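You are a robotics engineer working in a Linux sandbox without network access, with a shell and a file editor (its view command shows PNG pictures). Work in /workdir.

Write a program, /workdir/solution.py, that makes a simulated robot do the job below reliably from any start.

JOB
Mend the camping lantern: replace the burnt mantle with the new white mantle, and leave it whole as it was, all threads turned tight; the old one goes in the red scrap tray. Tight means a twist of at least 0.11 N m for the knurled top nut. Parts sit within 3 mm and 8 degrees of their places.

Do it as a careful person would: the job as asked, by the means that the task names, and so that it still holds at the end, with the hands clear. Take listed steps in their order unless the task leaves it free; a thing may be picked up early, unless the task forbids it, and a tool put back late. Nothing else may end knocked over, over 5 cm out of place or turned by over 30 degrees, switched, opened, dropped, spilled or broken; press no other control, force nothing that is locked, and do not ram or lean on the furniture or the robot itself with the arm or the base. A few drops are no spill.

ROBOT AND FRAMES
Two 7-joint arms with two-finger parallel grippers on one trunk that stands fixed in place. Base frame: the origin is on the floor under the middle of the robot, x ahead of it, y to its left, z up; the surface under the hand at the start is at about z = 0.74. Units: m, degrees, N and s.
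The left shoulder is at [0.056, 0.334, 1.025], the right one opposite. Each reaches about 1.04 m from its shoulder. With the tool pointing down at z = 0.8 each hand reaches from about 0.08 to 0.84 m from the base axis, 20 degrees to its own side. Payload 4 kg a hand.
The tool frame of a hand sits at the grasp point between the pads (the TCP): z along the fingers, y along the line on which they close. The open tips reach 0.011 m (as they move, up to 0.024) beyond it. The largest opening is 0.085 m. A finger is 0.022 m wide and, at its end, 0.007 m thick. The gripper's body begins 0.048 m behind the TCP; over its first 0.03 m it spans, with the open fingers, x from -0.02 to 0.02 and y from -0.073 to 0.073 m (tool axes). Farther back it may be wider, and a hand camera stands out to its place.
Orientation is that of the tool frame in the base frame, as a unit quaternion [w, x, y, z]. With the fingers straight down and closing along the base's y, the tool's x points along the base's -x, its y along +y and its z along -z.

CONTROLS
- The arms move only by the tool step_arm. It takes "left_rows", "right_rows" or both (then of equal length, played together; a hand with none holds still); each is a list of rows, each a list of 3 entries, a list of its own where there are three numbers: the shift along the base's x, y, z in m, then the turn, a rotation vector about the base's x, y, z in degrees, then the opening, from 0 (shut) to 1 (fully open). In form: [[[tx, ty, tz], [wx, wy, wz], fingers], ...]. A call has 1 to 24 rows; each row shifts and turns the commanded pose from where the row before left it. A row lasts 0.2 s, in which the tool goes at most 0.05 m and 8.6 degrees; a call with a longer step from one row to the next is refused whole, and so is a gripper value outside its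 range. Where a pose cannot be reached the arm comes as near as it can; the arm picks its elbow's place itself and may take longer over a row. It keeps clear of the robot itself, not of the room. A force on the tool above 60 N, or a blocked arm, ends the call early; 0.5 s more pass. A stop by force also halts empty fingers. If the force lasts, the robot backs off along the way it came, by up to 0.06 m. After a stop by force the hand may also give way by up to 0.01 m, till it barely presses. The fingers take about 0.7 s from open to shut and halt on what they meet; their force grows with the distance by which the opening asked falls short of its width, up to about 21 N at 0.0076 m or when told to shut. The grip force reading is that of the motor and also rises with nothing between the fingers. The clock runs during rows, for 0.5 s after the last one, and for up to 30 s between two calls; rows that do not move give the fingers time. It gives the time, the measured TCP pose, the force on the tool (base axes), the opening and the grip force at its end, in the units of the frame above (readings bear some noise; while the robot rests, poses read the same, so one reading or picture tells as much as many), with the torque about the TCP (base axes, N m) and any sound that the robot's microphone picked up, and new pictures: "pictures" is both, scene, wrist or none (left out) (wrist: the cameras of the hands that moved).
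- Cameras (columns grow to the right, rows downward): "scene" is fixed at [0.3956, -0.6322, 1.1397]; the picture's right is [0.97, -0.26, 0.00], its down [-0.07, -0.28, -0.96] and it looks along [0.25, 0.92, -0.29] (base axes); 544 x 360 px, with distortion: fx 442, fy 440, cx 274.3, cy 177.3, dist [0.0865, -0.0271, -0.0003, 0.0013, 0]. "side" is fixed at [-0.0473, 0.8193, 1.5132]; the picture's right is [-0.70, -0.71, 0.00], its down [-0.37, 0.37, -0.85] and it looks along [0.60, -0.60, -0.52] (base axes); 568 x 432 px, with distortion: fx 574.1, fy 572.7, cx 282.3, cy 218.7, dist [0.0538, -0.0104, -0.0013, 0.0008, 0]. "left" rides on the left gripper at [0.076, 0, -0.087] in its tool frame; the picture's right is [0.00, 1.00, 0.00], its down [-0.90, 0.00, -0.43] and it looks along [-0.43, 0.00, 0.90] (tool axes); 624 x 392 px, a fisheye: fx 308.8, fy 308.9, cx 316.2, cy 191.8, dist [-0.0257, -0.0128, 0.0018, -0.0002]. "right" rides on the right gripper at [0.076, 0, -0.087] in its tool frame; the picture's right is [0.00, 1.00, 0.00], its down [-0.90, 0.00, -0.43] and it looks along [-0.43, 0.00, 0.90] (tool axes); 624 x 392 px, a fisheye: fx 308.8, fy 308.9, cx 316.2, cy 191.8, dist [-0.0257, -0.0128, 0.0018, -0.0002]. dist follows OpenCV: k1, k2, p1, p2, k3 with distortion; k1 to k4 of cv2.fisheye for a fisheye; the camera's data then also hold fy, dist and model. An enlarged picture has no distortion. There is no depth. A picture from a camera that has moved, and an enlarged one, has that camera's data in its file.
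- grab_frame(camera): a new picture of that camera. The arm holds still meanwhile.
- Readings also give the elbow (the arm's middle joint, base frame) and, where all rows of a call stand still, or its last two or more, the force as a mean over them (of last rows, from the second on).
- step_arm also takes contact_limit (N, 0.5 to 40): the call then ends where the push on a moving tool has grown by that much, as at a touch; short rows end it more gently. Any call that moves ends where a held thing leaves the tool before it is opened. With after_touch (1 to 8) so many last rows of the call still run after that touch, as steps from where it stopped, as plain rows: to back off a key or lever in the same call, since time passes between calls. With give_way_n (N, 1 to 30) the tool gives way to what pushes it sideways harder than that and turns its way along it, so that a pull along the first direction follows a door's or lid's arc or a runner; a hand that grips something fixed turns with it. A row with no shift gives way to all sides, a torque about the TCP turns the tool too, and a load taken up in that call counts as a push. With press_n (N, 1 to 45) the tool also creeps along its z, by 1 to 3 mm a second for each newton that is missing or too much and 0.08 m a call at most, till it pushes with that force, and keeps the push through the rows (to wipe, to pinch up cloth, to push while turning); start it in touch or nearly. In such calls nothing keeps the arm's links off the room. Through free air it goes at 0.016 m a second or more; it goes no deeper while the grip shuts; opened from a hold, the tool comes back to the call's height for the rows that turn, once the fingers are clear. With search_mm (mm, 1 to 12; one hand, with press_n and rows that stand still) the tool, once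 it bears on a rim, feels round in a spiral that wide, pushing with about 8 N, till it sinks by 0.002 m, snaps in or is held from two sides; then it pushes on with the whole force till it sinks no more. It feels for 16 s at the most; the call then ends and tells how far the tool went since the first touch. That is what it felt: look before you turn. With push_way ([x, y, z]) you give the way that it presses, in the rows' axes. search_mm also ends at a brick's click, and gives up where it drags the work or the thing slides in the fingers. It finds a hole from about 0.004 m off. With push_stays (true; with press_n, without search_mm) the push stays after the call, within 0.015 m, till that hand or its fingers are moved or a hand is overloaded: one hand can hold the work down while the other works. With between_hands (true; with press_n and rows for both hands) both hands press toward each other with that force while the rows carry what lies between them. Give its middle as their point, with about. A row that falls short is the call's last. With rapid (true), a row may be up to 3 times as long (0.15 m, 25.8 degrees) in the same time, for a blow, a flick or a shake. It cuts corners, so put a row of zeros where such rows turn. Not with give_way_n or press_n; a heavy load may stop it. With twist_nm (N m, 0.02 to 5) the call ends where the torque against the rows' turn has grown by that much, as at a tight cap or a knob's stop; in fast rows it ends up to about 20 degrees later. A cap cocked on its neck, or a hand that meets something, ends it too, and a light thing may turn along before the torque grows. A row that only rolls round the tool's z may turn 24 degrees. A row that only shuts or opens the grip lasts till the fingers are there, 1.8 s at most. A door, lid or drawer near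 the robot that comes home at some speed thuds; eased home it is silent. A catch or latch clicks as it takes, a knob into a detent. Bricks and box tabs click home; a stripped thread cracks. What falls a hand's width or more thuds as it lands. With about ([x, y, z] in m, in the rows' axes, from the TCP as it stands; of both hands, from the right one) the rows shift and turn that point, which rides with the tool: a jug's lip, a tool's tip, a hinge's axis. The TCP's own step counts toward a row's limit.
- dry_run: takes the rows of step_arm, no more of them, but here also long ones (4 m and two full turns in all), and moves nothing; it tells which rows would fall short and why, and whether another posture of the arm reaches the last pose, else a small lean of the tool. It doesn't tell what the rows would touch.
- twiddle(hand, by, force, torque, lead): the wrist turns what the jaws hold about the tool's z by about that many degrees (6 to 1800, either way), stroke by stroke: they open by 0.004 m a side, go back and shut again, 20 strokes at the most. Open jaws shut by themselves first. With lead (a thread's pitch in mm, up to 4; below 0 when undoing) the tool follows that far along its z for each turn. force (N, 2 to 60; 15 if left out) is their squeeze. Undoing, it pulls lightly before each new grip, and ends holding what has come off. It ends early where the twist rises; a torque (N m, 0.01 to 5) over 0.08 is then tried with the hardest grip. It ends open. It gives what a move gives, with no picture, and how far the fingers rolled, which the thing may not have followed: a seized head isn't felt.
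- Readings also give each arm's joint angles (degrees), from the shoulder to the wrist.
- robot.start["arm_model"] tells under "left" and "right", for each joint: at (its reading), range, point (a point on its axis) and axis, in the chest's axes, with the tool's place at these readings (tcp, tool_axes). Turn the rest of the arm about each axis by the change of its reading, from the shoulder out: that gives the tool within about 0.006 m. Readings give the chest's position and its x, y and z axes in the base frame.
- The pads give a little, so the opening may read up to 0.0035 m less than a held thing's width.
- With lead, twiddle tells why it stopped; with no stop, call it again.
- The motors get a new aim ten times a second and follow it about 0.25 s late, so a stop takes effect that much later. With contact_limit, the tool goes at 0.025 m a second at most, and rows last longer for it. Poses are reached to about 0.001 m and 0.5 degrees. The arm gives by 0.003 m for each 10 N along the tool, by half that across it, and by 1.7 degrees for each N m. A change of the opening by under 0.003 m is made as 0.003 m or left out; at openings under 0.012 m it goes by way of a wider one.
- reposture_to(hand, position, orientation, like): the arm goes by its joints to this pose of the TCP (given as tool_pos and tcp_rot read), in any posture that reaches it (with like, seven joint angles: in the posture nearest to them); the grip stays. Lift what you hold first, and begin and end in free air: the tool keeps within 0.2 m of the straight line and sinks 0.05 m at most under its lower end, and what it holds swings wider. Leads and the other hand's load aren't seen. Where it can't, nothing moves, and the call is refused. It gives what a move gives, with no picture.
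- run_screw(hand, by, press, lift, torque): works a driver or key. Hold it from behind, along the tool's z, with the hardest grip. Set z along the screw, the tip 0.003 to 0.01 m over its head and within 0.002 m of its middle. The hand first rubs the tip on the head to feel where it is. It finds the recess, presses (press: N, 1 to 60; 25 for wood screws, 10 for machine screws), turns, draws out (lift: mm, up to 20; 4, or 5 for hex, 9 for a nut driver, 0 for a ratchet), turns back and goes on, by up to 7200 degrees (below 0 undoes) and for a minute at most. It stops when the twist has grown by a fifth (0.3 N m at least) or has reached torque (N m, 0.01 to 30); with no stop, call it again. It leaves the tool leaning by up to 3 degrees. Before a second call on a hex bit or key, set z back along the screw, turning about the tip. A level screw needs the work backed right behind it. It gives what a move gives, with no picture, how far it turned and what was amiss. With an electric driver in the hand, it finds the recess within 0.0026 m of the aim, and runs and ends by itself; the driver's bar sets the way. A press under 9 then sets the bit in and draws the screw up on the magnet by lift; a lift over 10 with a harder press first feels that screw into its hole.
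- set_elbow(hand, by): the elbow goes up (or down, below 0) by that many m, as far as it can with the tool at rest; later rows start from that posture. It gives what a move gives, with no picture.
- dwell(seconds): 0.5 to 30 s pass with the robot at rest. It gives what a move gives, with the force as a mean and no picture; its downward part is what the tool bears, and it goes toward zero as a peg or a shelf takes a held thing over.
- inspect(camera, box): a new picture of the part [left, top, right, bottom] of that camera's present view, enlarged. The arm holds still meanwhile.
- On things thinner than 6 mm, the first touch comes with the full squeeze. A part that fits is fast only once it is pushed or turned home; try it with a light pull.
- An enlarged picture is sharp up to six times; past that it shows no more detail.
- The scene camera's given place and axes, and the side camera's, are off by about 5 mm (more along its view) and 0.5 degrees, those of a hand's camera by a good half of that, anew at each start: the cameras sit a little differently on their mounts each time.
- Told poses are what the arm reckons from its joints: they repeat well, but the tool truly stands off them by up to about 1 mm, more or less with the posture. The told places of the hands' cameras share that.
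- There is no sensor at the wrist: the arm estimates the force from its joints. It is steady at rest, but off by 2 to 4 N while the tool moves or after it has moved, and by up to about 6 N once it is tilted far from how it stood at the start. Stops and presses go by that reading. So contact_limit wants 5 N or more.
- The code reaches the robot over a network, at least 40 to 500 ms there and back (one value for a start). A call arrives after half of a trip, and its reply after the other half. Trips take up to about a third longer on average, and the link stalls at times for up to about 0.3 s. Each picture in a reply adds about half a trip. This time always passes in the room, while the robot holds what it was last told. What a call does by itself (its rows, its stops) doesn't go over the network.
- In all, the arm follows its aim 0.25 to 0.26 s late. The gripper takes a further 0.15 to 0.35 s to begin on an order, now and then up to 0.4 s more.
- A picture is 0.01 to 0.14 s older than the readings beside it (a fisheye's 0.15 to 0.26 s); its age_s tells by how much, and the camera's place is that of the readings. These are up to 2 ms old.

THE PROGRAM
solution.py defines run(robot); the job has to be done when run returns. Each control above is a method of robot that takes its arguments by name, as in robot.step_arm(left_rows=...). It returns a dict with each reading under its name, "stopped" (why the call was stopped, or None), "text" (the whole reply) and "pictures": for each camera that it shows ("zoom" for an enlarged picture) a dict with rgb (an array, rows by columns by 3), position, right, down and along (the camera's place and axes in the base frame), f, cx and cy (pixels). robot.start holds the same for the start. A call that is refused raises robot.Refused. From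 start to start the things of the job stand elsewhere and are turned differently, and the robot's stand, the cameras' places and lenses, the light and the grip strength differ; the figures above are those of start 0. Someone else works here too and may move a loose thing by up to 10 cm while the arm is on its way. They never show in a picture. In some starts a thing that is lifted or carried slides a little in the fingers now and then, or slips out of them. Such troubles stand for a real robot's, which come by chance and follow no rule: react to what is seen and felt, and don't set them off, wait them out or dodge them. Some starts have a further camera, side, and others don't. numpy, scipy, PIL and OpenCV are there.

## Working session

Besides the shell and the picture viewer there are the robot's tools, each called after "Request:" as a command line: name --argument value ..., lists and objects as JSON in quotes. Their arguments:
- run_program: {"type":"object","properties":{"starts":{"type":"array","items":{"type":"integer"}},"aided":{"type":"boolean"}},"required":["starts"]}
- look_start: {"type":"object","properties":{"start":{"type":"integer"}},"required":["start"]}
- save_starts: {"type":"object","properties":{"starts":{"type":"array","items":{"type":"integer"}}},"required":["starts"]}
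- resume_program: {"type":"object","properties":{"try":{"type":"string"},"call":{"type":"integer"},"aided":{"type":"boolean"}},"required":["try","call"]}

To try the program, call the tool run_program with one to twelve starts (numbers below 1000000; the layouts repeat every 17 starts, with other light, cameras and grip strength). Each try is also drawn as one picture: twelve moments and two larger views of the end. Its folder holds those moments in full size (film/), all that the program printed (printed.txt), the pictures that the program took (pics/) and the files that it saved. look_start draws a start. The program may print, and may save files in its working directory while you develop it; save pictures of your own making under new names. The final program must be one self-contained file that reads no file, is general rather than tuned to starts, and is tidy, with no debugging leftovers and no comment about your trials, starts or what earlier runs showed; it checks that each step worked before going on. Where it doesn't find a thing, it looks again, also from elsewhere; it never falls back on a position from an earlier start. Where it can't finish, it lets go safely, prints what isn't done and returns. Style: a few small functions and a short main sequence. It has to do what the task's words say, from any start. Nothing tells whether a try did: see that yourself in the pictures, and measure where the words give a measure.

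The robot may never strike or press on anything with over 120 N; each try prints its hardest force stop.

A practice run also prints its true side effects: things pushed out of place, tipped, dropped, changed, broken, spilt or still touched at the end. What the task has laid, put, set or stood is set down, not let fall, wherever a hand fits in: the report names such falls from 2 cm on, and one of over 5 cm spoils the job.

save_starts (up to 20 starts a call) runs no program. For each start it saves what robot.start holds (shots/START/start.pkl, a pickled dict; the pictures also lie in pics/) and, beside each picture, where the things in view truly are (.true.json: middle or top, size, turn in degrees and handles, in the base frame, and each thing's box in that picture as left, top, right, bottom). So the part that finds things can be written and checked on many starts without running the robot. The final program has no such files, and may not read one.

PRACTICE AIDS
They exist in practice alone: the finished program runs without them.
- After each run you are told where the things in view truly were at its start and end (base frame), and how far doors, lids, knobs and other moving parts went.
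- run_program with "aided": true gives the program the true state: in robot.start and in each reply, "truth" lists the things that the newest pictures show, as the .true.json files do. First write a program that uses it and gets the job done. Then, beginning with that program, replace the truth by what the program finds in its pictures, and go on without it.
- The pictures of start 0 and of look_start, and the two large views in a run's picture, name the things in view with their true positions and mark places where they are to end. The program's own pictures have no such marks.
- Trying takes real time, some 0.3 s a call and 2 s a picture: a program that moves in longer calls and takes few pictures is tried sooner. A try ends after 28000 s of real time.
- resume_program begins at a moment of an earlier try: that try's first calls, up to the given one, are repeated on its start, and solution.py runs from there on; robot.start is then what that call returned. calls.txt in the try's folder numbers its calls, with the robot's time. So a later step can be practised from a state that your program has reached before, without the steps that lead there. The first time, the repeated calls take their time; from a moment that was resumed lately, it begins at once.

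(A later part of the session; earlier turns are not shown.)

View /workdir/v/m_scene.png

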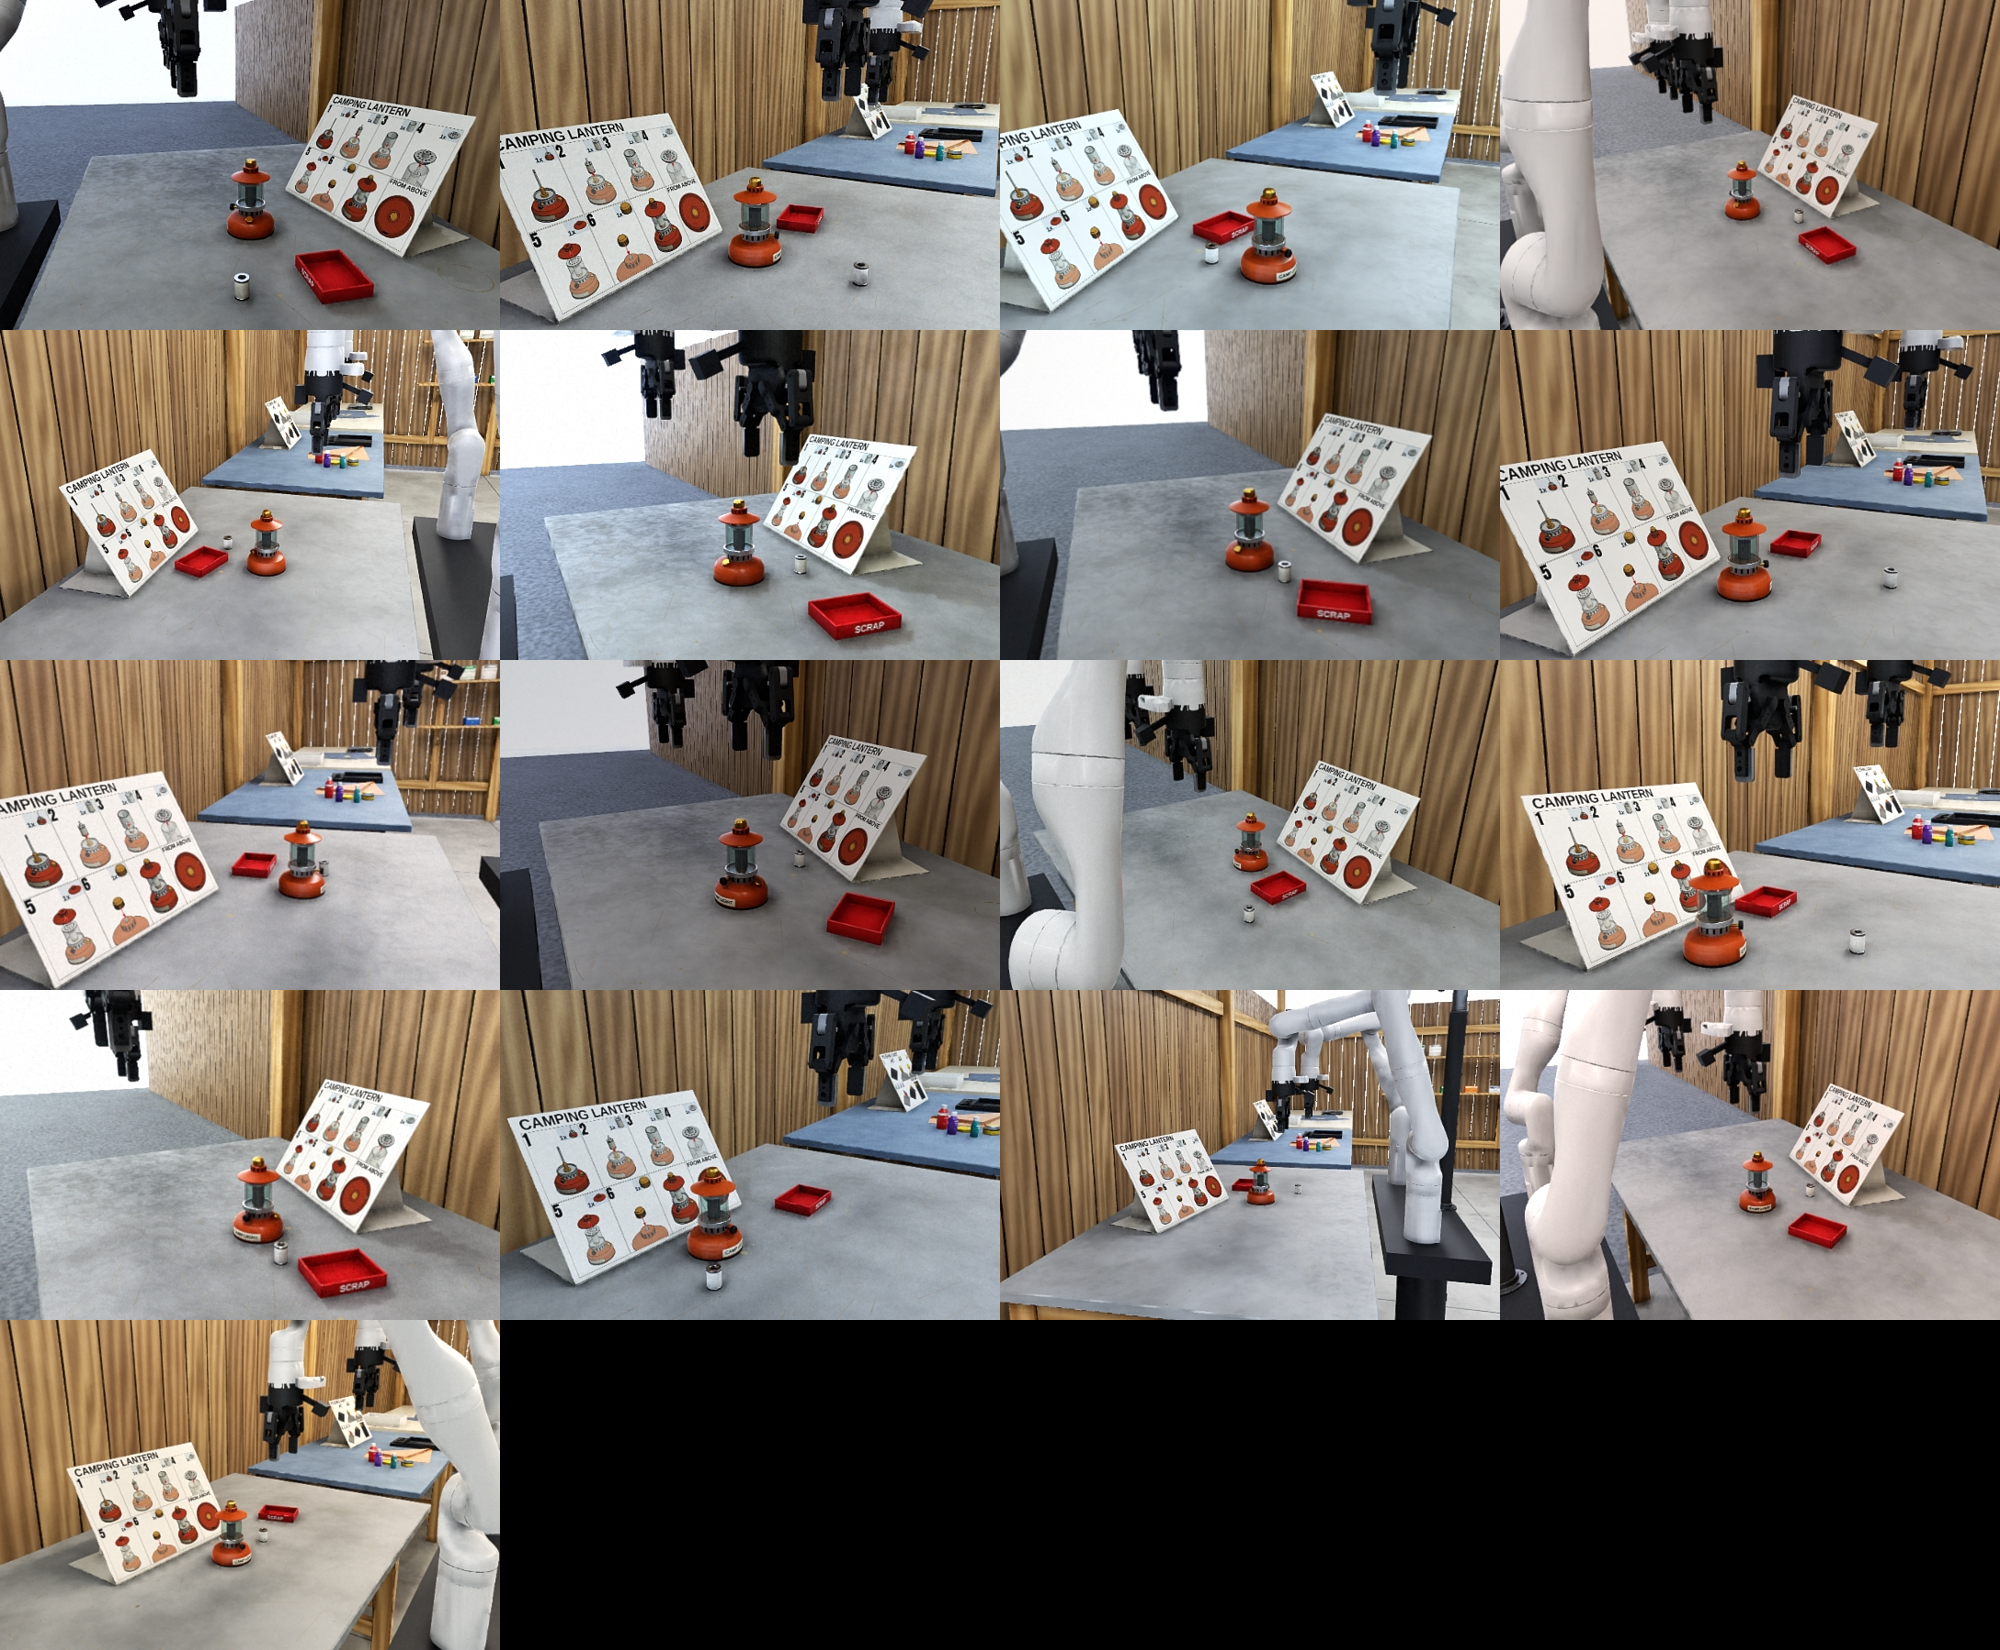

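View /workdir/v/m_left.png

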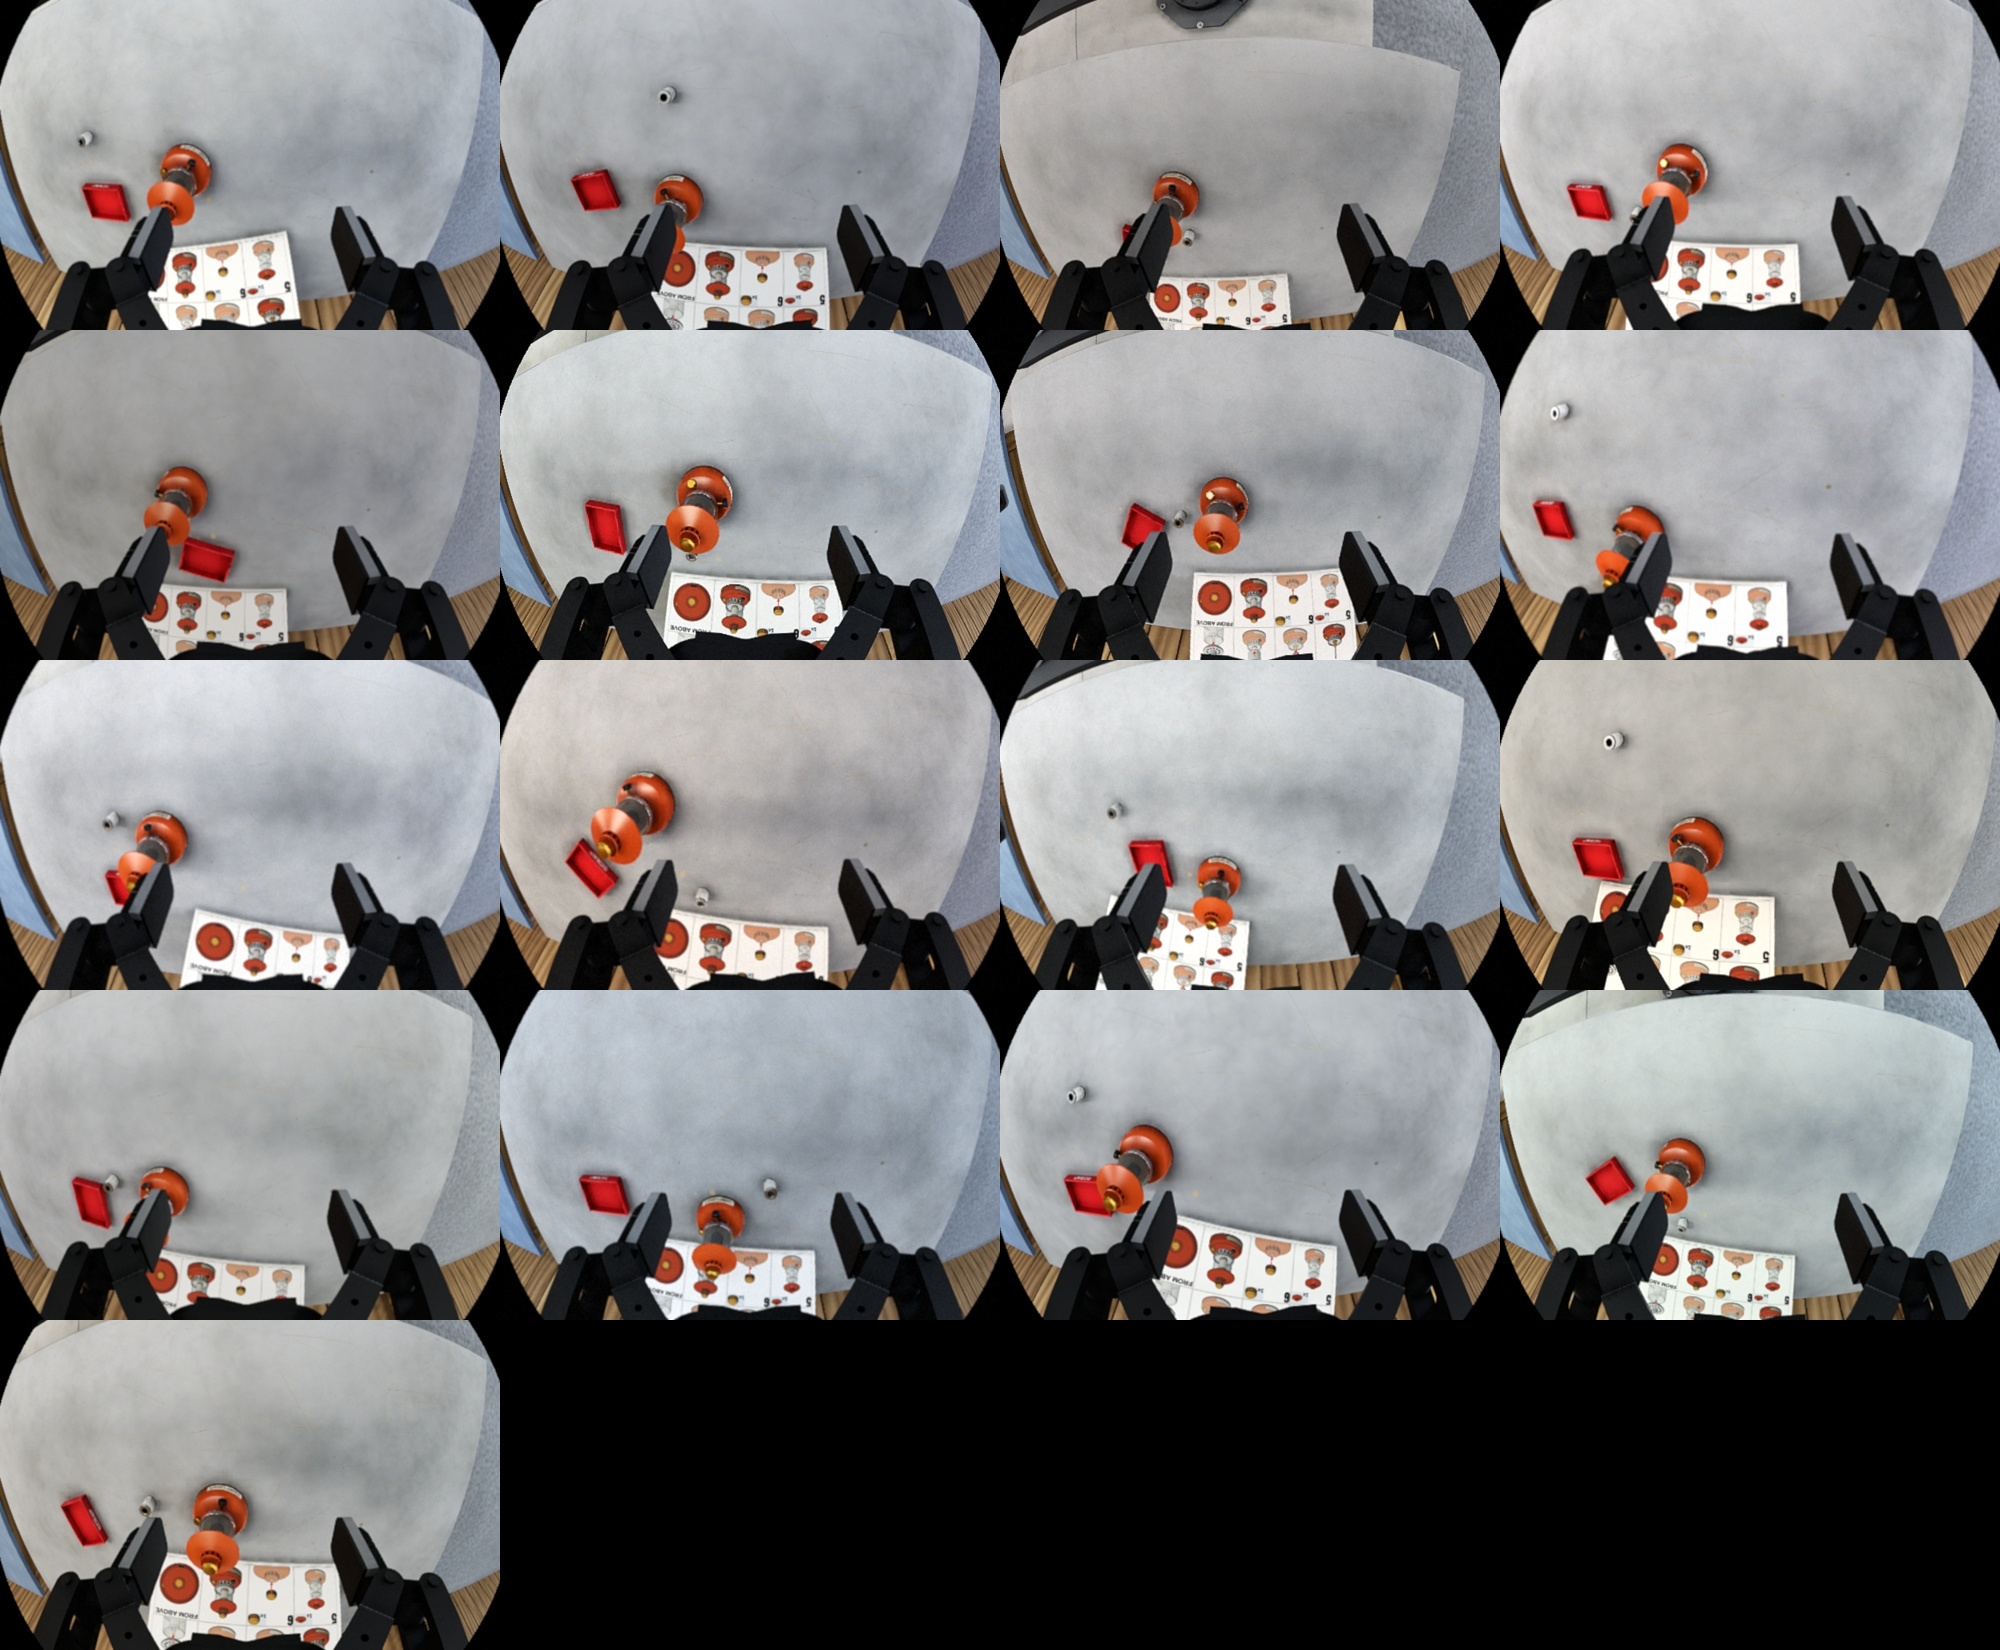

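View /workdir/v/m_right.png

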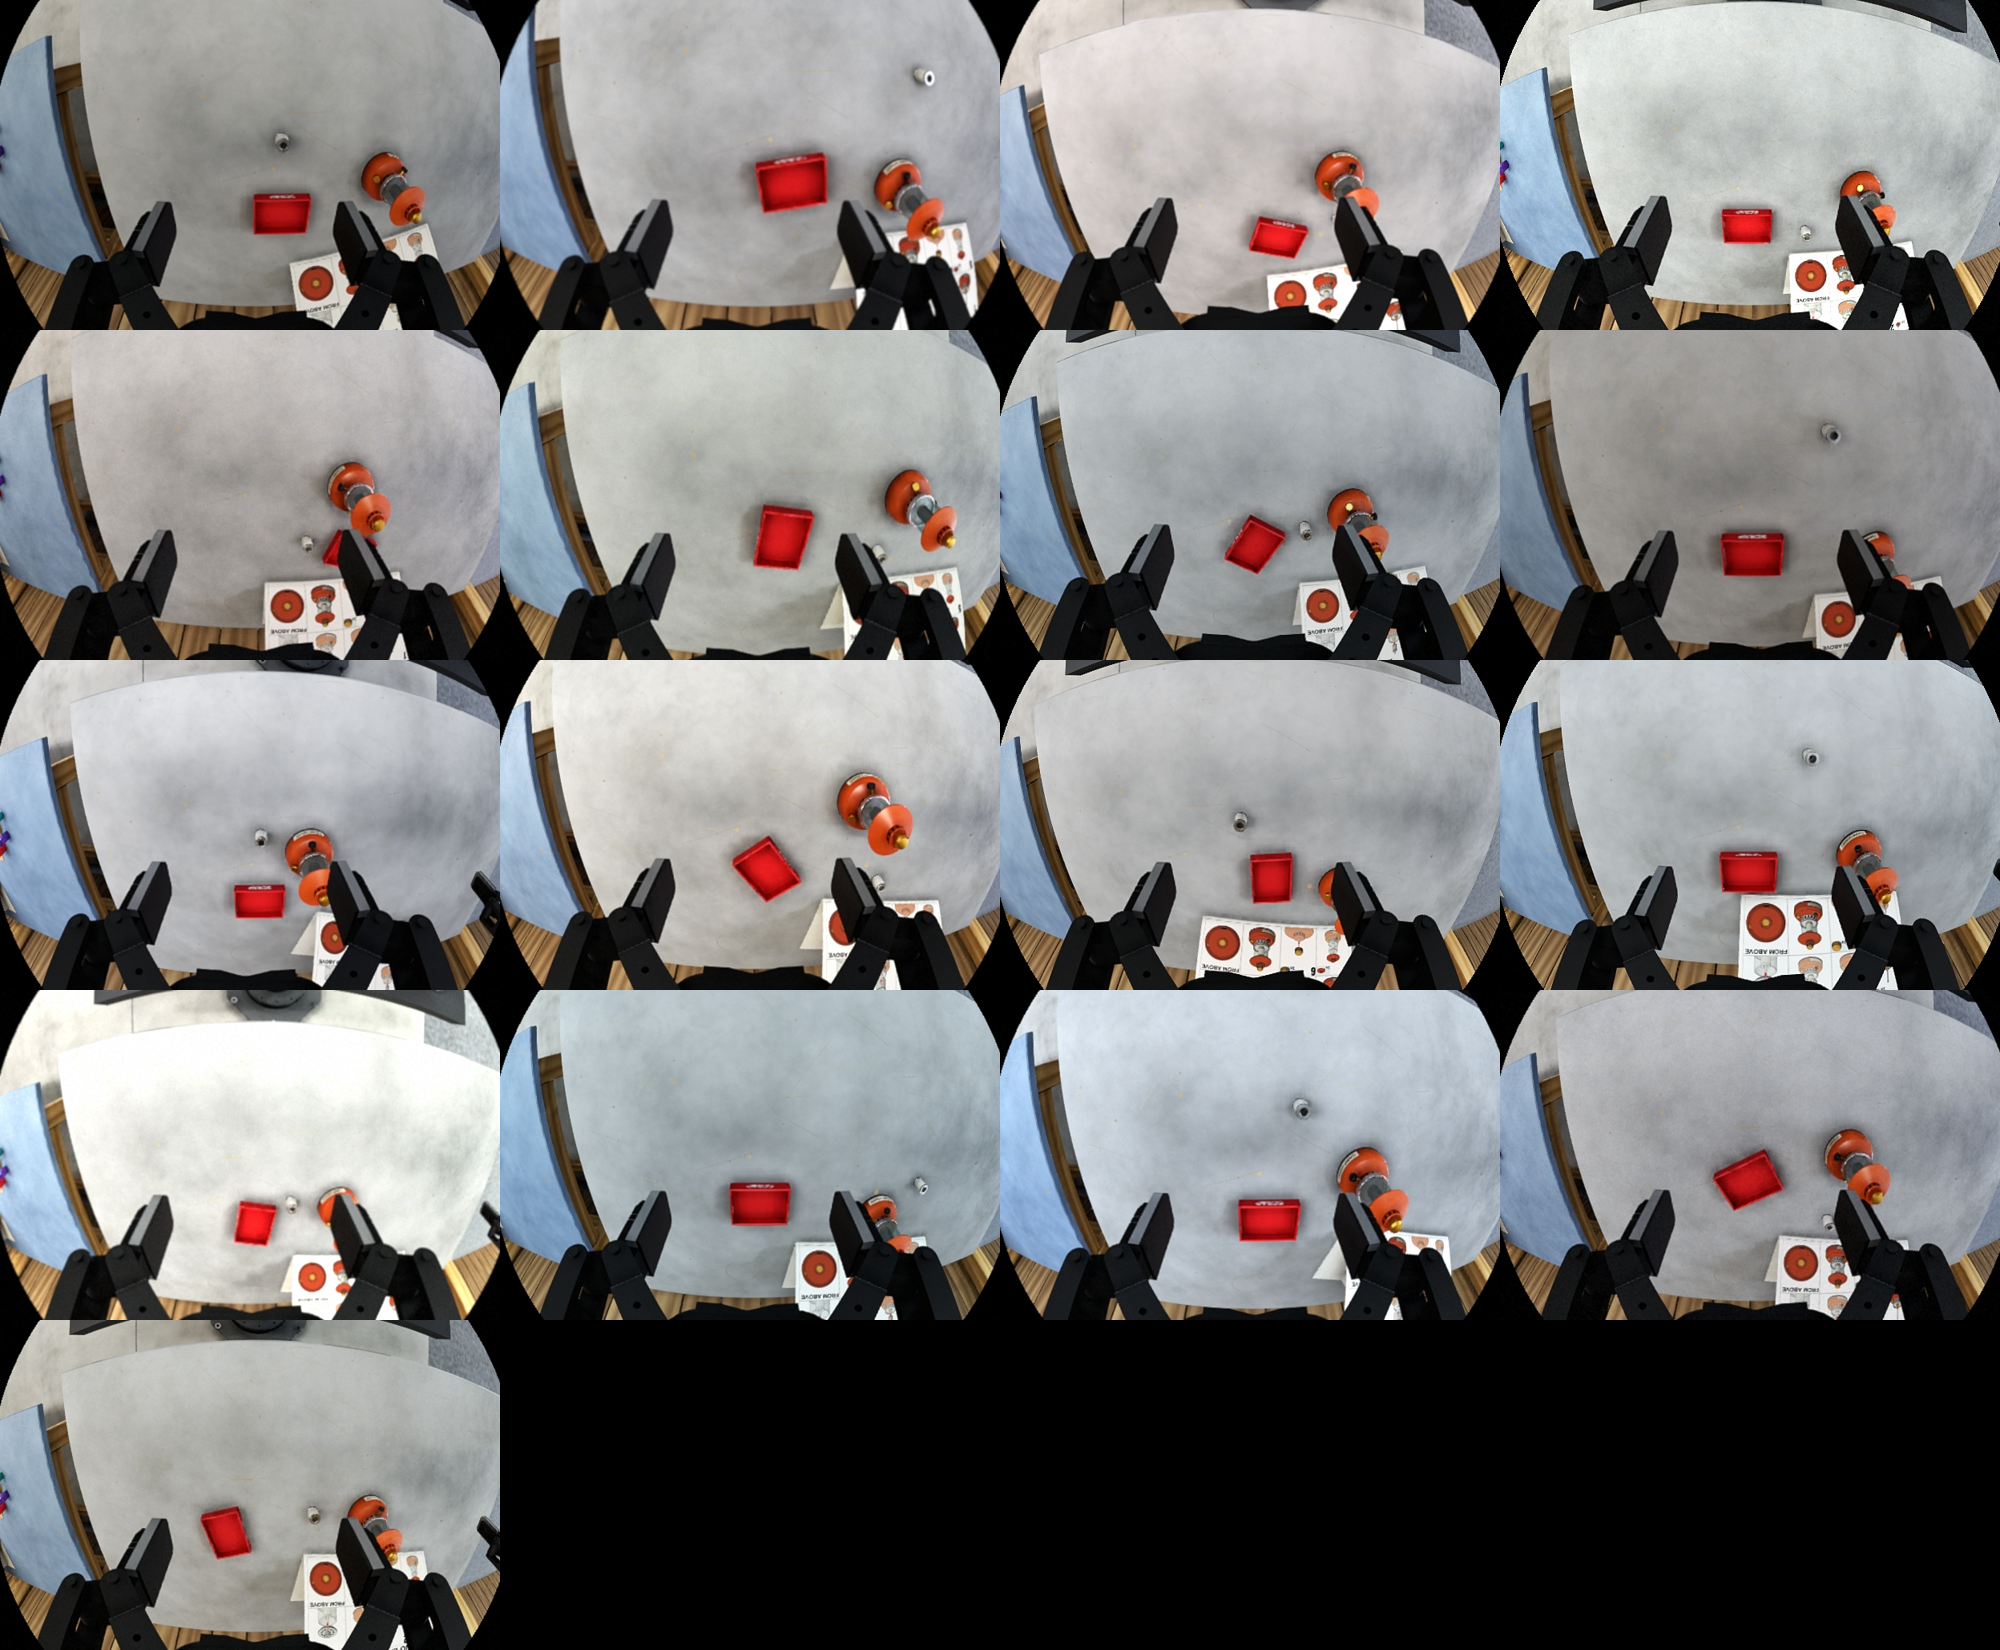

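```bash
cd /workdir; cat > solution.py <<'E'
import numpy as np
from PIL import Image
def run(robot):
    s=robot.start
    print(s.get('truth'))
    def z(cam,box,name):
        r=robot.inspect(camera=cam,box=box)
        p=r['pictures']['zoom']
        print(name,{k:(v.shape if k=='rgb' else v) for k,v in p.items()})
        Image.fromarray(p['rgb']).save(name+'.png')
        return r
    r=z('scene',[0,120,130,240],'c1')
    print(r['text']); print(r.keys())
    z('scene',[110,120,240,240],'c2')
    z('scene',[0,220,130,360],'c3')
    z('scene',[110,200,240,330],'c4')
    z('scene',[190,210,290,345],'lantern')
    z('scene',[205,210,270,275],'lantern_top')
    z('scene',[205,260,270,325],'lantern_mid')
    z('scene',[365,285,410,330],'mantle')
E
```

```text
(no output)
```

Request:
run_program --starts '[11]' --aided true

```text
start 11: the program ran to its end; ended at 2 s after 8 calls; force stops 0; side effects: none; picture: runs/002_start11/film.png
truly, at the start (base frame, m): lantern base middle [0.649, 0.128, 0.818], turned -55.0 degrees; white mantle middle [0.448, -0.008, 0.758], turned -131.0 degrees; lantern globe middle [0.649, 0.128, 0.828], turned -55.0 degrees; heat shield middle [0.649, 0.128, 0.86], turned -55.0 degrees; lantern hood middle [0.649, 0.128, 0.876], turned -55.0 degrees; knurled top nut middle [0.649, 0.128, 0.897], turned -55.0 degrees; burnt mantle middle [0.649, 0.128, 0.824], turned -55.0 degrees; red scrap tray top [0.69, -0.12, 0.744], turned -90.0 degrees; red scrap tray middle [0.69, -0.12, 0.752], turned -90.0 degrees
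truly, at the end (base frame, m): lantern base middle [0.649, 0.128, 0.818], turned -55.0 degrees; white mantle middle [0.448, -0.008, 0.758], turned -131.0 degrees; lantern globe middle [0.649, 0.128, 0.828], turned -55.0 degrees; heat shield middle [0.649, 0.128, 0.86], turned -55.0 degrees; lantern hood middle [0.649, 0.128, 0.876], turned -55.0 degrees; knurled top nut middle [0.649, 0.128, 0.897], turned -55.0 degrees; burnt mantle middle [0.649, 0.128, 0.824], turned -55.0 degrees; red scrap tray top [0.69, -0.12, 0.744], turned -90.0 degrees; red scrap tray middle [0.69, -0.12, 0.752], turned -90.0 degrees
2]}, {'name': 'red scrap tray', 'top': [0.69, -0.12, 0.744], 'size': [0.11, 0.08], 'yaw': -90.0}, {'name': 'red scrap tray', 'centre': [0.69, -0.12, 0.752], 'size': [0.12, 0.09, 0.024], 'yaw': -90.0, 'tilt': 0, 'foot_top_z': [0.74, 0.764]}]
c1 {'position': array([0.2185, 0.6975, 1.0801]), 'right': array([-0.847 , -0.5315,  0.    ]), 'down': array([-0.0857,  0.1366, -0.9869]), 'along': array([ 0.5246, -0.836 , -0.1612]), 'f': 1448.7, 'cx': 832.2, 'cy': 171.0, 'age_s': 0.022, 'rgb': (358, 544, 3)}
3.00 times; it has an f, cx and cy of its own
dict_keys(['stopped', 'text', '3.00 times; it has an f, cx and cy of its own', 'truth', 'pictures'])
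c2 {'position': array([0.2185, 0.6975, 1.0801]), 'right': array([-0.847 , -0.5315,  0.    ]), 'down': array([-0.0857,  0.1366, -0.9869]), 'along': array([ 0.5246, -0.836 , -0.1612]), 'f': 1440.8, 'cx': 565.7, 'cy': 171.1, 'age_s': 0.052, 'rgb': (358, 544, 3)}
c3 {'position': array([0.2185, 0.6975, 1.0801]), 'right': array([-0.847 , -0.5315,  0.    ]), 'down': array([-0.0857,  0.1366, -0.9869]), 'along': array([ 0.5246, -0.836 , -0.1612]), 'f': 1252.0, 'cx': 719.3, 'cy': -108.8, 'age_s': 0.039, 'rgb': (358, 544, 3)}
c4 {'position': array([0.2185, 0.6975, 1.0801]), 'right': array([-0.847 , -0.5315,  0.    ]), 'down': array([-0.0857,  0.1366, -0.9869]), 'along': array([ 0.5246, -0.836 , -0.1612]), 'f': 1339.0, 'cx': 544.6, 'cy': -62.7, 'age_s': 0.037, 'rgb': (358, 544, 3)}
lantern {'position': array([0.2185, 0.6975, 1.0801]), 'right': array([-0.847 , -0.5315,  0.    ]), 'down': array([-0.0857,  0.1366, -0.9869]), 'along': array([ 0.5246, -0.836 , -0.1612]), 'f': 1293.2, 'cx': 363.3, 'cy': -87.7, 'age_s': 0.024, 'rgb': (358, 544, 3)}
lantern_top {'position': array([0.2185, 0.6975, 1.0801]), 'right': array([-0.847 , -0.5315,  0.    ]), 'down': array([-0.0857,  0.1366, -0.9869]), 'along': array([ 0.5246, -0.836 , -0.1612]), 'f': 2664.4, 'cx': 474.5, 'cy': -180.7, 'age_s': 0.021, 'rgb': (358, 544, 3)}
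lantern_mid {'position': array([0.2185, 0.6975, 1.0801]), 'right': array([-0.847 , -0.5315,  0.    ]), 'down': array([-0.0857,  0.1366, -0.9869]), 'along': array([ 0.5246, -0.836 , -0.1612]), 'f': 2688.1, 'cx': 475.8, 'cy': -460.3, 'age_s': 0.028, 'rgb': (358, 544, 3)}
mantle {'position': array([0.2185, 0.6975, 1.0801]), 'right': array([-0.847 , -0.5315,  0.    ]), 'down': array([-0.0857,  0.1366, -0.9869]), 'along': array([ 0.5246, -0.836 , -0.1612]), 'f': 3877.3, 'cx': -624.7, 'cy': -857.8, 'age_s': 0.036, 'rgb': (358, 544, 3)}
```

```bash
cd /workdir; ls runs/002_start11 runs/002_start11/*/; cat runs/002_start11/calls.txt; cat > mont.py <<'E'
import sys
from PIL import Image
def mont(files,out,cols=2,size=None):
    ims=[Image.open(f).convert('RGB') if isinstance(f,str) else Image.fromarray(f) for f in files]
    if size: ims=[i.resize(size) for i in ims]
    W=max(i.size[0] for i in ims);H=max(i.size[1] for i in ims)
    m=Image.new('RGB',(W*cols,H*((len(ims)+cols-1)//cols)))
    for i,im in enumerate(ims): m.paste(im,((i%cols)*W,(i//cols)*H))
    m.save(out)
if __name__=='__main__':
    mont(sys.argv[3:],sys.argv[1],int(sys.argv[2]))
E
cd runs/002_start11; python3 ../../mont.py ../../v/a.png 2 c1.png c2.png c3.png c4.png lantern.png lantern_top.png lantern_mid.png mantle.png
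```

```text
runs/002_start11:
c1.png
c2.png
c3.png
c4.png
calls.txt
film
film.png
lantern.png
lantern_mid.png
lantern_top.png
mantle.png
pics
printed.txt
solution.py

runs/002_start11/film/:
00_0s.png
01_0s.png
02_0s.png
03_0s.png
04_0s.png
05_0s.png
06_2s.png
07_2s.png
08_2s.png
09_2s.png
10_2s.png
11_2s.png

runs/002_start11/pics/:
000_left.json
000_left.png
000_right.json
000_right.png
000_scene.json
000_scene.png
000_side.json
000_side.png
001_zoom.json
001_zoom.png
002_zoom.json
002_zoom.png
003_zoom.json
003_zoom.png
004_zoom.json
004_zoom.png
005_zoom.json
005_zoom.png
006_zoom.json
006_zoom.png
007_zoom.json
007_zoom.png
008_zoom.json
008_zoom.png
1 0.1 s inspect
2 0.3 s inspect
3 0.5 s inspect
4 0.8 s inspect
5 1.0 s inspect
6 1.2 s inspect
7 1.4 s inspect
8 1.7 s inspect
```

View /workdir/v/a.png

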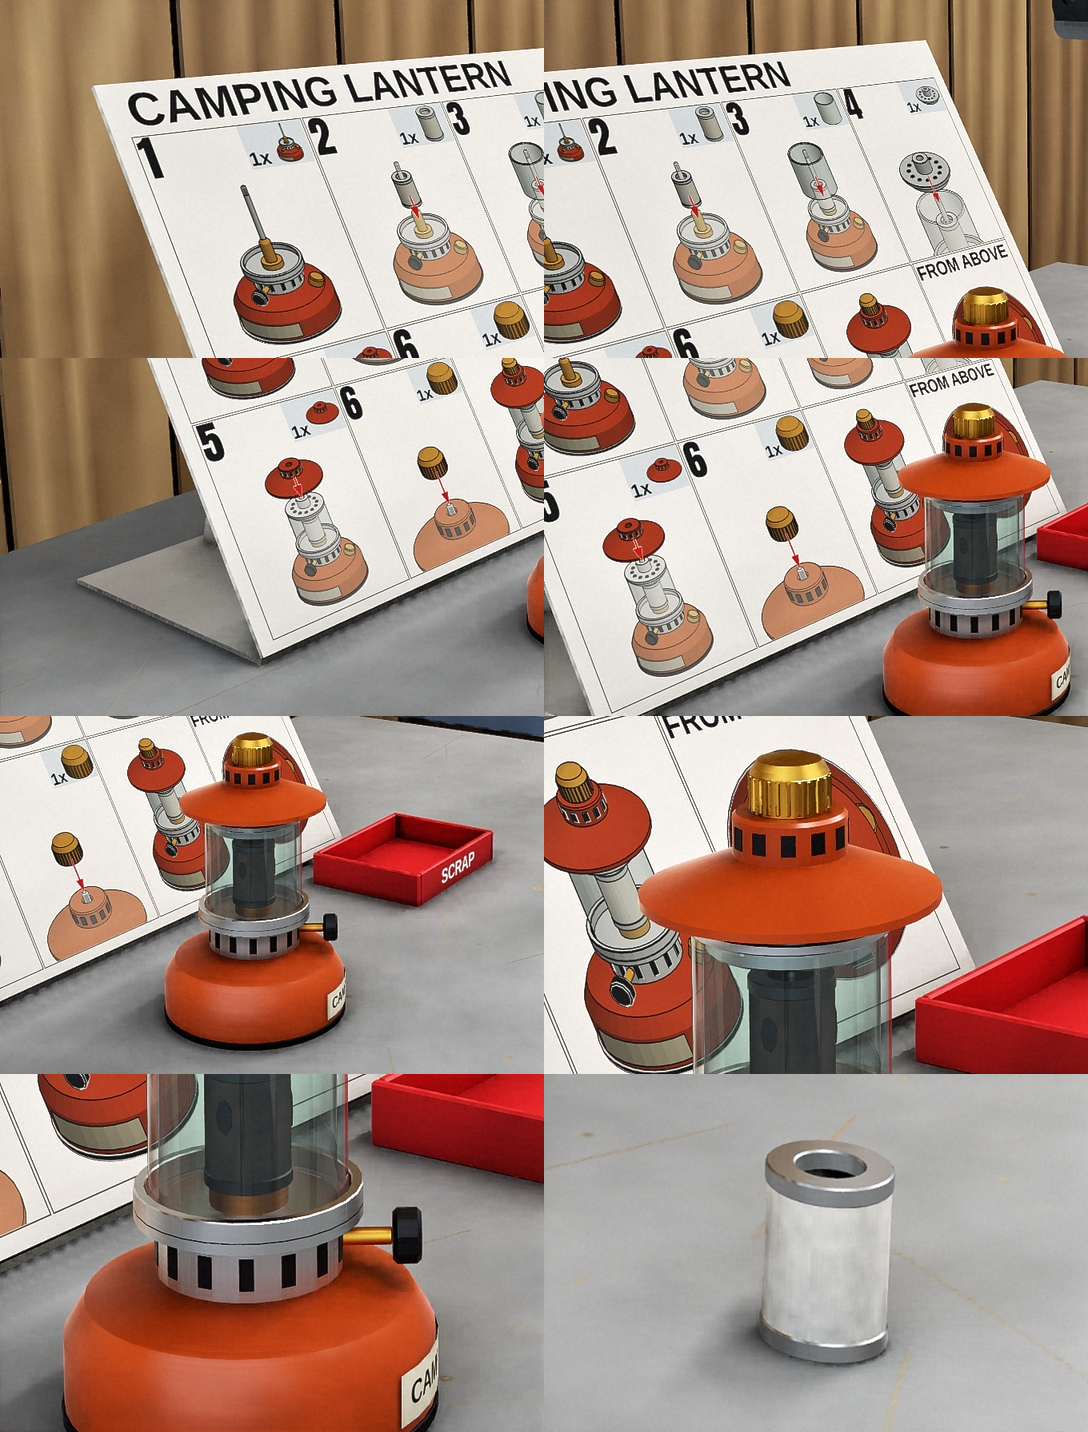

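```bash
cd /workdir; cat > lib0.py <<'E'
import numpy as np
from PIL import Image
from scipy.spatial.transform import Rotation as Rot
np.set_printoptions(precision=4,suppress=True,linewidth=160)
DOWN=Rot.from_quat([0,1,0,0])
def ori(yaw=0,tilt=0):
    return Rot.from_euler('z',yaw,degrees=True)*Rot.from_euler('y',-tilt,degrees=True)*DOWN
class B:
    def __init__(s,robot):
        s.r=robot; s.st=dict(robot.start); s.op={h:min(1,s.st[h+'_grip_width']/0.085) for h in('left','right')}; s.truth={}; s.up(robot.start); s.n=0
    def up(s,r):
        s.st.update(r)
        for t in r.get('truth') or []:
            if 'centre' in t: s.truth[t['name']]=t
        return r
    def pos(s,h): return np.array(s.st[h+'_tool_pos'])
    def rot(s,h):
        w,x,y,z=s.st[h+'_tcp_rot']; return Rot.from_quat([x,y,z,w])
    def show(s,h,tag=''):
        print(tag,'t',s.st['time'],'p',s.pos(h),'rv',(s.rot(h)*DOWN.inv()).as_rotvec(degrees=True).round(1),'F',s.st[h+'_ft_force'],'M',s.st[h+'_moment'],'w',s.st[h+'_grip_width'],'gf',s.st[h+'_grip_force'],'stop',s.st.get('stopped'))
    def move(s,h,p=None,R=None,w=None,v=0.04,hold=1,**kw):
        p=s.pos(h) if p is None else np.array(p,float); R=s.rot(h) if R is None else R
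        if w is not None: s.op[h]=min(1,w/0.085)
        d=p-s.pos(h); rv=(R*s.rot(h).inv()).as_rotvec(degrees=True)
        n=int(max(1,np.ceil(np.linalg.norm(d)/v),np.ceil(np.linalg.norm(rv)/8)))
        rows=[[list(d/n),list(rv/n),s.op[h]]]*n+[[[0,0,0],[0,0,0],s.op[h]]]*hold
        while rows:
            r=s.up(s.r.step_arm(**{h+'_rows':rows[:24]},pictures='none',**kw)); rows=rows[24:]
            if r['stopped']: break
        return r
    def grip(s,h,w):
        s.op[h]=min(1,w/0.085)
        return s.up(s.r.step_arm(**{h+'_rows':[[[0,0,0],[0,0,0],s.op[h]]]*3},pictures='none'))
    def frame(s,cam):
        r=s.up(s.r.grab_frame(camera=cam)); return r['pictures'][cam]
    def camnow(s,cam):
        if cam in('scene','side'): return s.r.start['pictures'][cam] if cam in s.r.start.get('pictures',{}) else s.frame(cam)
        return s.frame(cam)
    def zoom(s,cam,P,rad,name=None,c=None):
        import cv2
        c=c or s.camnow(cam)
        Rm=np.array([c['right'],c['down'],c['along']]); q=Rm@(np.array(P)-c['position'])
        K=np.array([[c['f'],0,c['cx']],[0,c['fy'],c['cy']],[0,0,1]])
        if c['model']=='fisheye': uv=cv2.fisheye.projectPoints(q.reshape(1,1,3),np.zeros(3),np.zeros(3),K,np.array(c['dist'],float))[0].ravel()
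        else: uv=cv2.projectPoints(q.reshape(1,1,3),np.zeros(3),np.zeros(3),K,np.array(c['dist'],float))[0].ravel()
        a=rad*c['f']/np.linalg.norm(q); H,W=c['rgb'].shape[:2]
        box=[int(max(0,uv[0]-a)),int(max(0,uv[1]-a)),int(min(W,uv[0]+a)),int(min(H,uv[1]+a))]
        r=s.up(s.r.inspect(camera=cam,box=box)); p=r['pictures']['zoom']
        if name: Image.fromarray(p['rgb']).save(name+'.png')
        return p
    def tr(s,*names):
        for n,t in s.truth.items():
            if not names or any(k in n for k in names): print('   T',n,t['centre'],t['yaw'],t['tilt'],t['foot_top_z'])
E
cat > e1.py <<'E'
def run(robot):
    b=B(robot); h='left'
    L=np.array(b.truth['lantern base']['centre'][:2])
    b.move(h,[*L,0.97],ori(),w=0.045); b.show(h,'above')
    b.zoom(h,[*L,0.88],0.06,'a1')
    b.move(h,[*L,0.9145],ori(),v=0.02); b.show(h,'at')
    b.zoom(h,[*L,0.89],0.04,'a2')
    r=b.grip(h,0); print(r['text'])
    b.zoom('scene',[*L,0.89],0.04,'a3')
    b.zoom(h,[*L,0.89],0.04,'a4'); b.tr()
    for i in range(4):
        r=b.up(robot.twiddle(hand=h,by=-360,lead=-1.0,force=20)); print(r['text'].split('\n')[0],[l for l in r['text'].split('\n') if not l.startswith(('left_','right_','chest'))]); b.show(h,'tw')
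        b.zoom('scene',[*L,0.89],0.04,'t%d'%i); b.tr('nut','base','hood')
        if b.st[h+'_grip_width']<0.024: break
E
cat lib0.py e1.py > solution.py
```

```text
(no output)
```

Request:
run_program --starts '[0]' --aided true

```text
start 0: the program ran to its end; ended at 157 s after 18 calls; force stops 0; side effects: none; picture: runs/003_start0/film.png
truly, at the start (base frame, m): lantern base middle [0.604, 0.16, 0.818], turned -125.0 degrees; white mantle middle [0.527, -0.077, 0.758], turned 105.0 degrees; lantern globe middle [0.604, 0.16, 0.828], turned -125.0 degrees; heat shield middle [0.604, 0.16, 0.86], turned -125.0 degrees; lantern hood middle [0.604, 0.16, 0.876], turned -125.0 degrees; knurled top nut middle [0.604, 0.16, 0.897], turned -125.0 degrees; burnt mantle middle [0.604, 0.16, 0.824], turned -125.0 degrees; red scrap tray top [0.69, -0.07, 0.744], turned -90.0 degrees; red scrap tray middle [0.69, -0.07, 0.752], turned -90.0 degrees
truly, at the end (base frame, m): lantern base middle [0.604, 0.16, 0.818], turned -125.0 degrees; white mantle middle [0.527, -0.077, 0.758], turned 105.0 degrees; lantern globe middle [0.604, 0.159, 0.828], turned -125.0 degrees; heat shield middle [0.604, 0.159, 0.86], turned -125.0 degrees; lantern hood middle [0.604, 0.159, 0.876], turned -125.0 degrees; knurled top nut middle [0.604, 0.16, 0.901], turned -116.0 degrees; burnt mantle middle [0.604, 0.159, 0.824], turned -125.0 degrees; red scrap tray top [0.69, -0.07, 0.744], turned -90.0 degrees; red scrap tray middle [0.69, -0.07, 0.752], turned -90.0 degrees; lantern leaflet middle [0.9, 0.19, 0.873], turned -77.0 degrees
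5, 0.1, 0.9]
right_mean force: [0.46, 0.09, 0.89]
right_moment: [0.01, 0.01, 0.03]
right_grip_width: 0.0852
right_grip_force: 0.2
right_joint angles: [6.3, 18.8, -30.9, 77.8, 9.6, 86.0, 143.5]
right_elbow: [0.192, -0.3219, 1.4239]
left joints allow a turn about the tool's z of: [50.0, -360.0]
chest position: [0.0001, 0.0002, 1.0248]
chest axes: [[1.0, 0.0, 0.0], [0.0, 1.0, 0.0], [0.0, 0.0, 1.0]]
   T lantern base [0.604, 0.16, 0.818] -125.0 0 [0.74, 0.895]
   T white mantle [0.527, -0.077, 0.758] 105.0 0 [0.74, 0.776]
   T lantern globe [0.604, 0.16, 0.828] -125.0 0 [0.8, 0.856]
   T heat shield [0.604, 0.16, 0.86] -125.0 0 [0.85, 0.871]
   T lantern hood [0.604, 0.16, 0.876] -125.0 0 [0.864, 0.889]
   T knurled top nut [0.604, 0.16, 0.897] -125.0 0 [0.889, 0.905]
   T burnt mantle [0.604, 0.16, 0.824] -125.0 0 [0.806, 0.842]
   T red scrap tray [0.69, -0.07, 0.752] -90.0 0 [0.74, 0.764]
   T lantern leaflet [0.9, 0.19, 0.873] -77.0 0 [0.74, 1.005]
time: 36.1 ['time: 36.1', 'fingers rolled: -360.0', 'strokes: 3']
tw t 36.1 p [0.6044 0.1602 0.9159] rv [  0.4   0.4 180. ] F [1.9, -0.7, -0.6] M [-0.03, 0.36, 0.16] w 0.0329 gf 0.1 stop None
   T lantern base [0.604, 0.16, 0.818] -125.0 0 [0.74, 0.895]
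   T lantern hood [0.604, 0.159, 0.876] -125.0 0 [0.864, 0.889]
   T knurled top nut [0.604, 0.16, 0.898] -124.0 0 [0.89, 0.906]
time: 76.1 ['time: 76.1', 'fingers rolled: -360.0', 'strokes: 4']
tw t 76.1 p [0.6046 0.1601 0.9168] rv [  0.5  -0.4 179.8] F [1.5, -0.8, -2.9] M [0.08, 0.39, 0.09] w 0.0329 gf 0.1 stop None
   T lantern base [0.604, 0.16, 0.818] -125.0 0 [0.74, 0.895]
   T lantern hood [0.604, 0.159, 0.876] -125.0 0 [0.864, 0.889]
   T knurled top nut [0.604, 0.16, 0.899] -122.0 0 [0.891, 0.907]
time: 116.5 ['time: 116.5', 'fingers rolled: -360.0', 'strokes: 4']
tw t 116.5 p [0.6047 0.1601 0.9184] rv [  0.5  -0.9 179.7] F [1.5, -1.4, -1.3] M [0.19, 0.28, 0.02] w 0.0324 gf 0.0 stop None
   T lantern base [0.604, 0.16, 0.818] -125.0 0 [0.74, 0.895]
   T lantern hood [0.604, 0.159, 0.876] -125.0 0 [0.864, 0.889]
   T knurled top nut [0.604, 0.16, 0.9] -120.0 0 [0.892, 0.908]
time: 156.6 ['time: 156.6', 'fingers rolled: -360.0', 'strokes: 4']
tw t 156.6 p [0.6047 0.1602 0.9194] rv [  0.5  -1.1 179.4] F [1.1, -2.0, -1.7] M [0.21, 0.12, -0.07] w 0.0331 gf 0.0 stop None
   T lantern base [0.604, 0.16, 0.818] -125.0 0 [0.74, 0.895]
   T lantern hood [0.604, 0.159, 0.876] -125.0 0 [0.864, 0.889]
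   T knurled top nut [0.604, 0.16, 0.901] -116.0 0 [0.893, 0.909]
```

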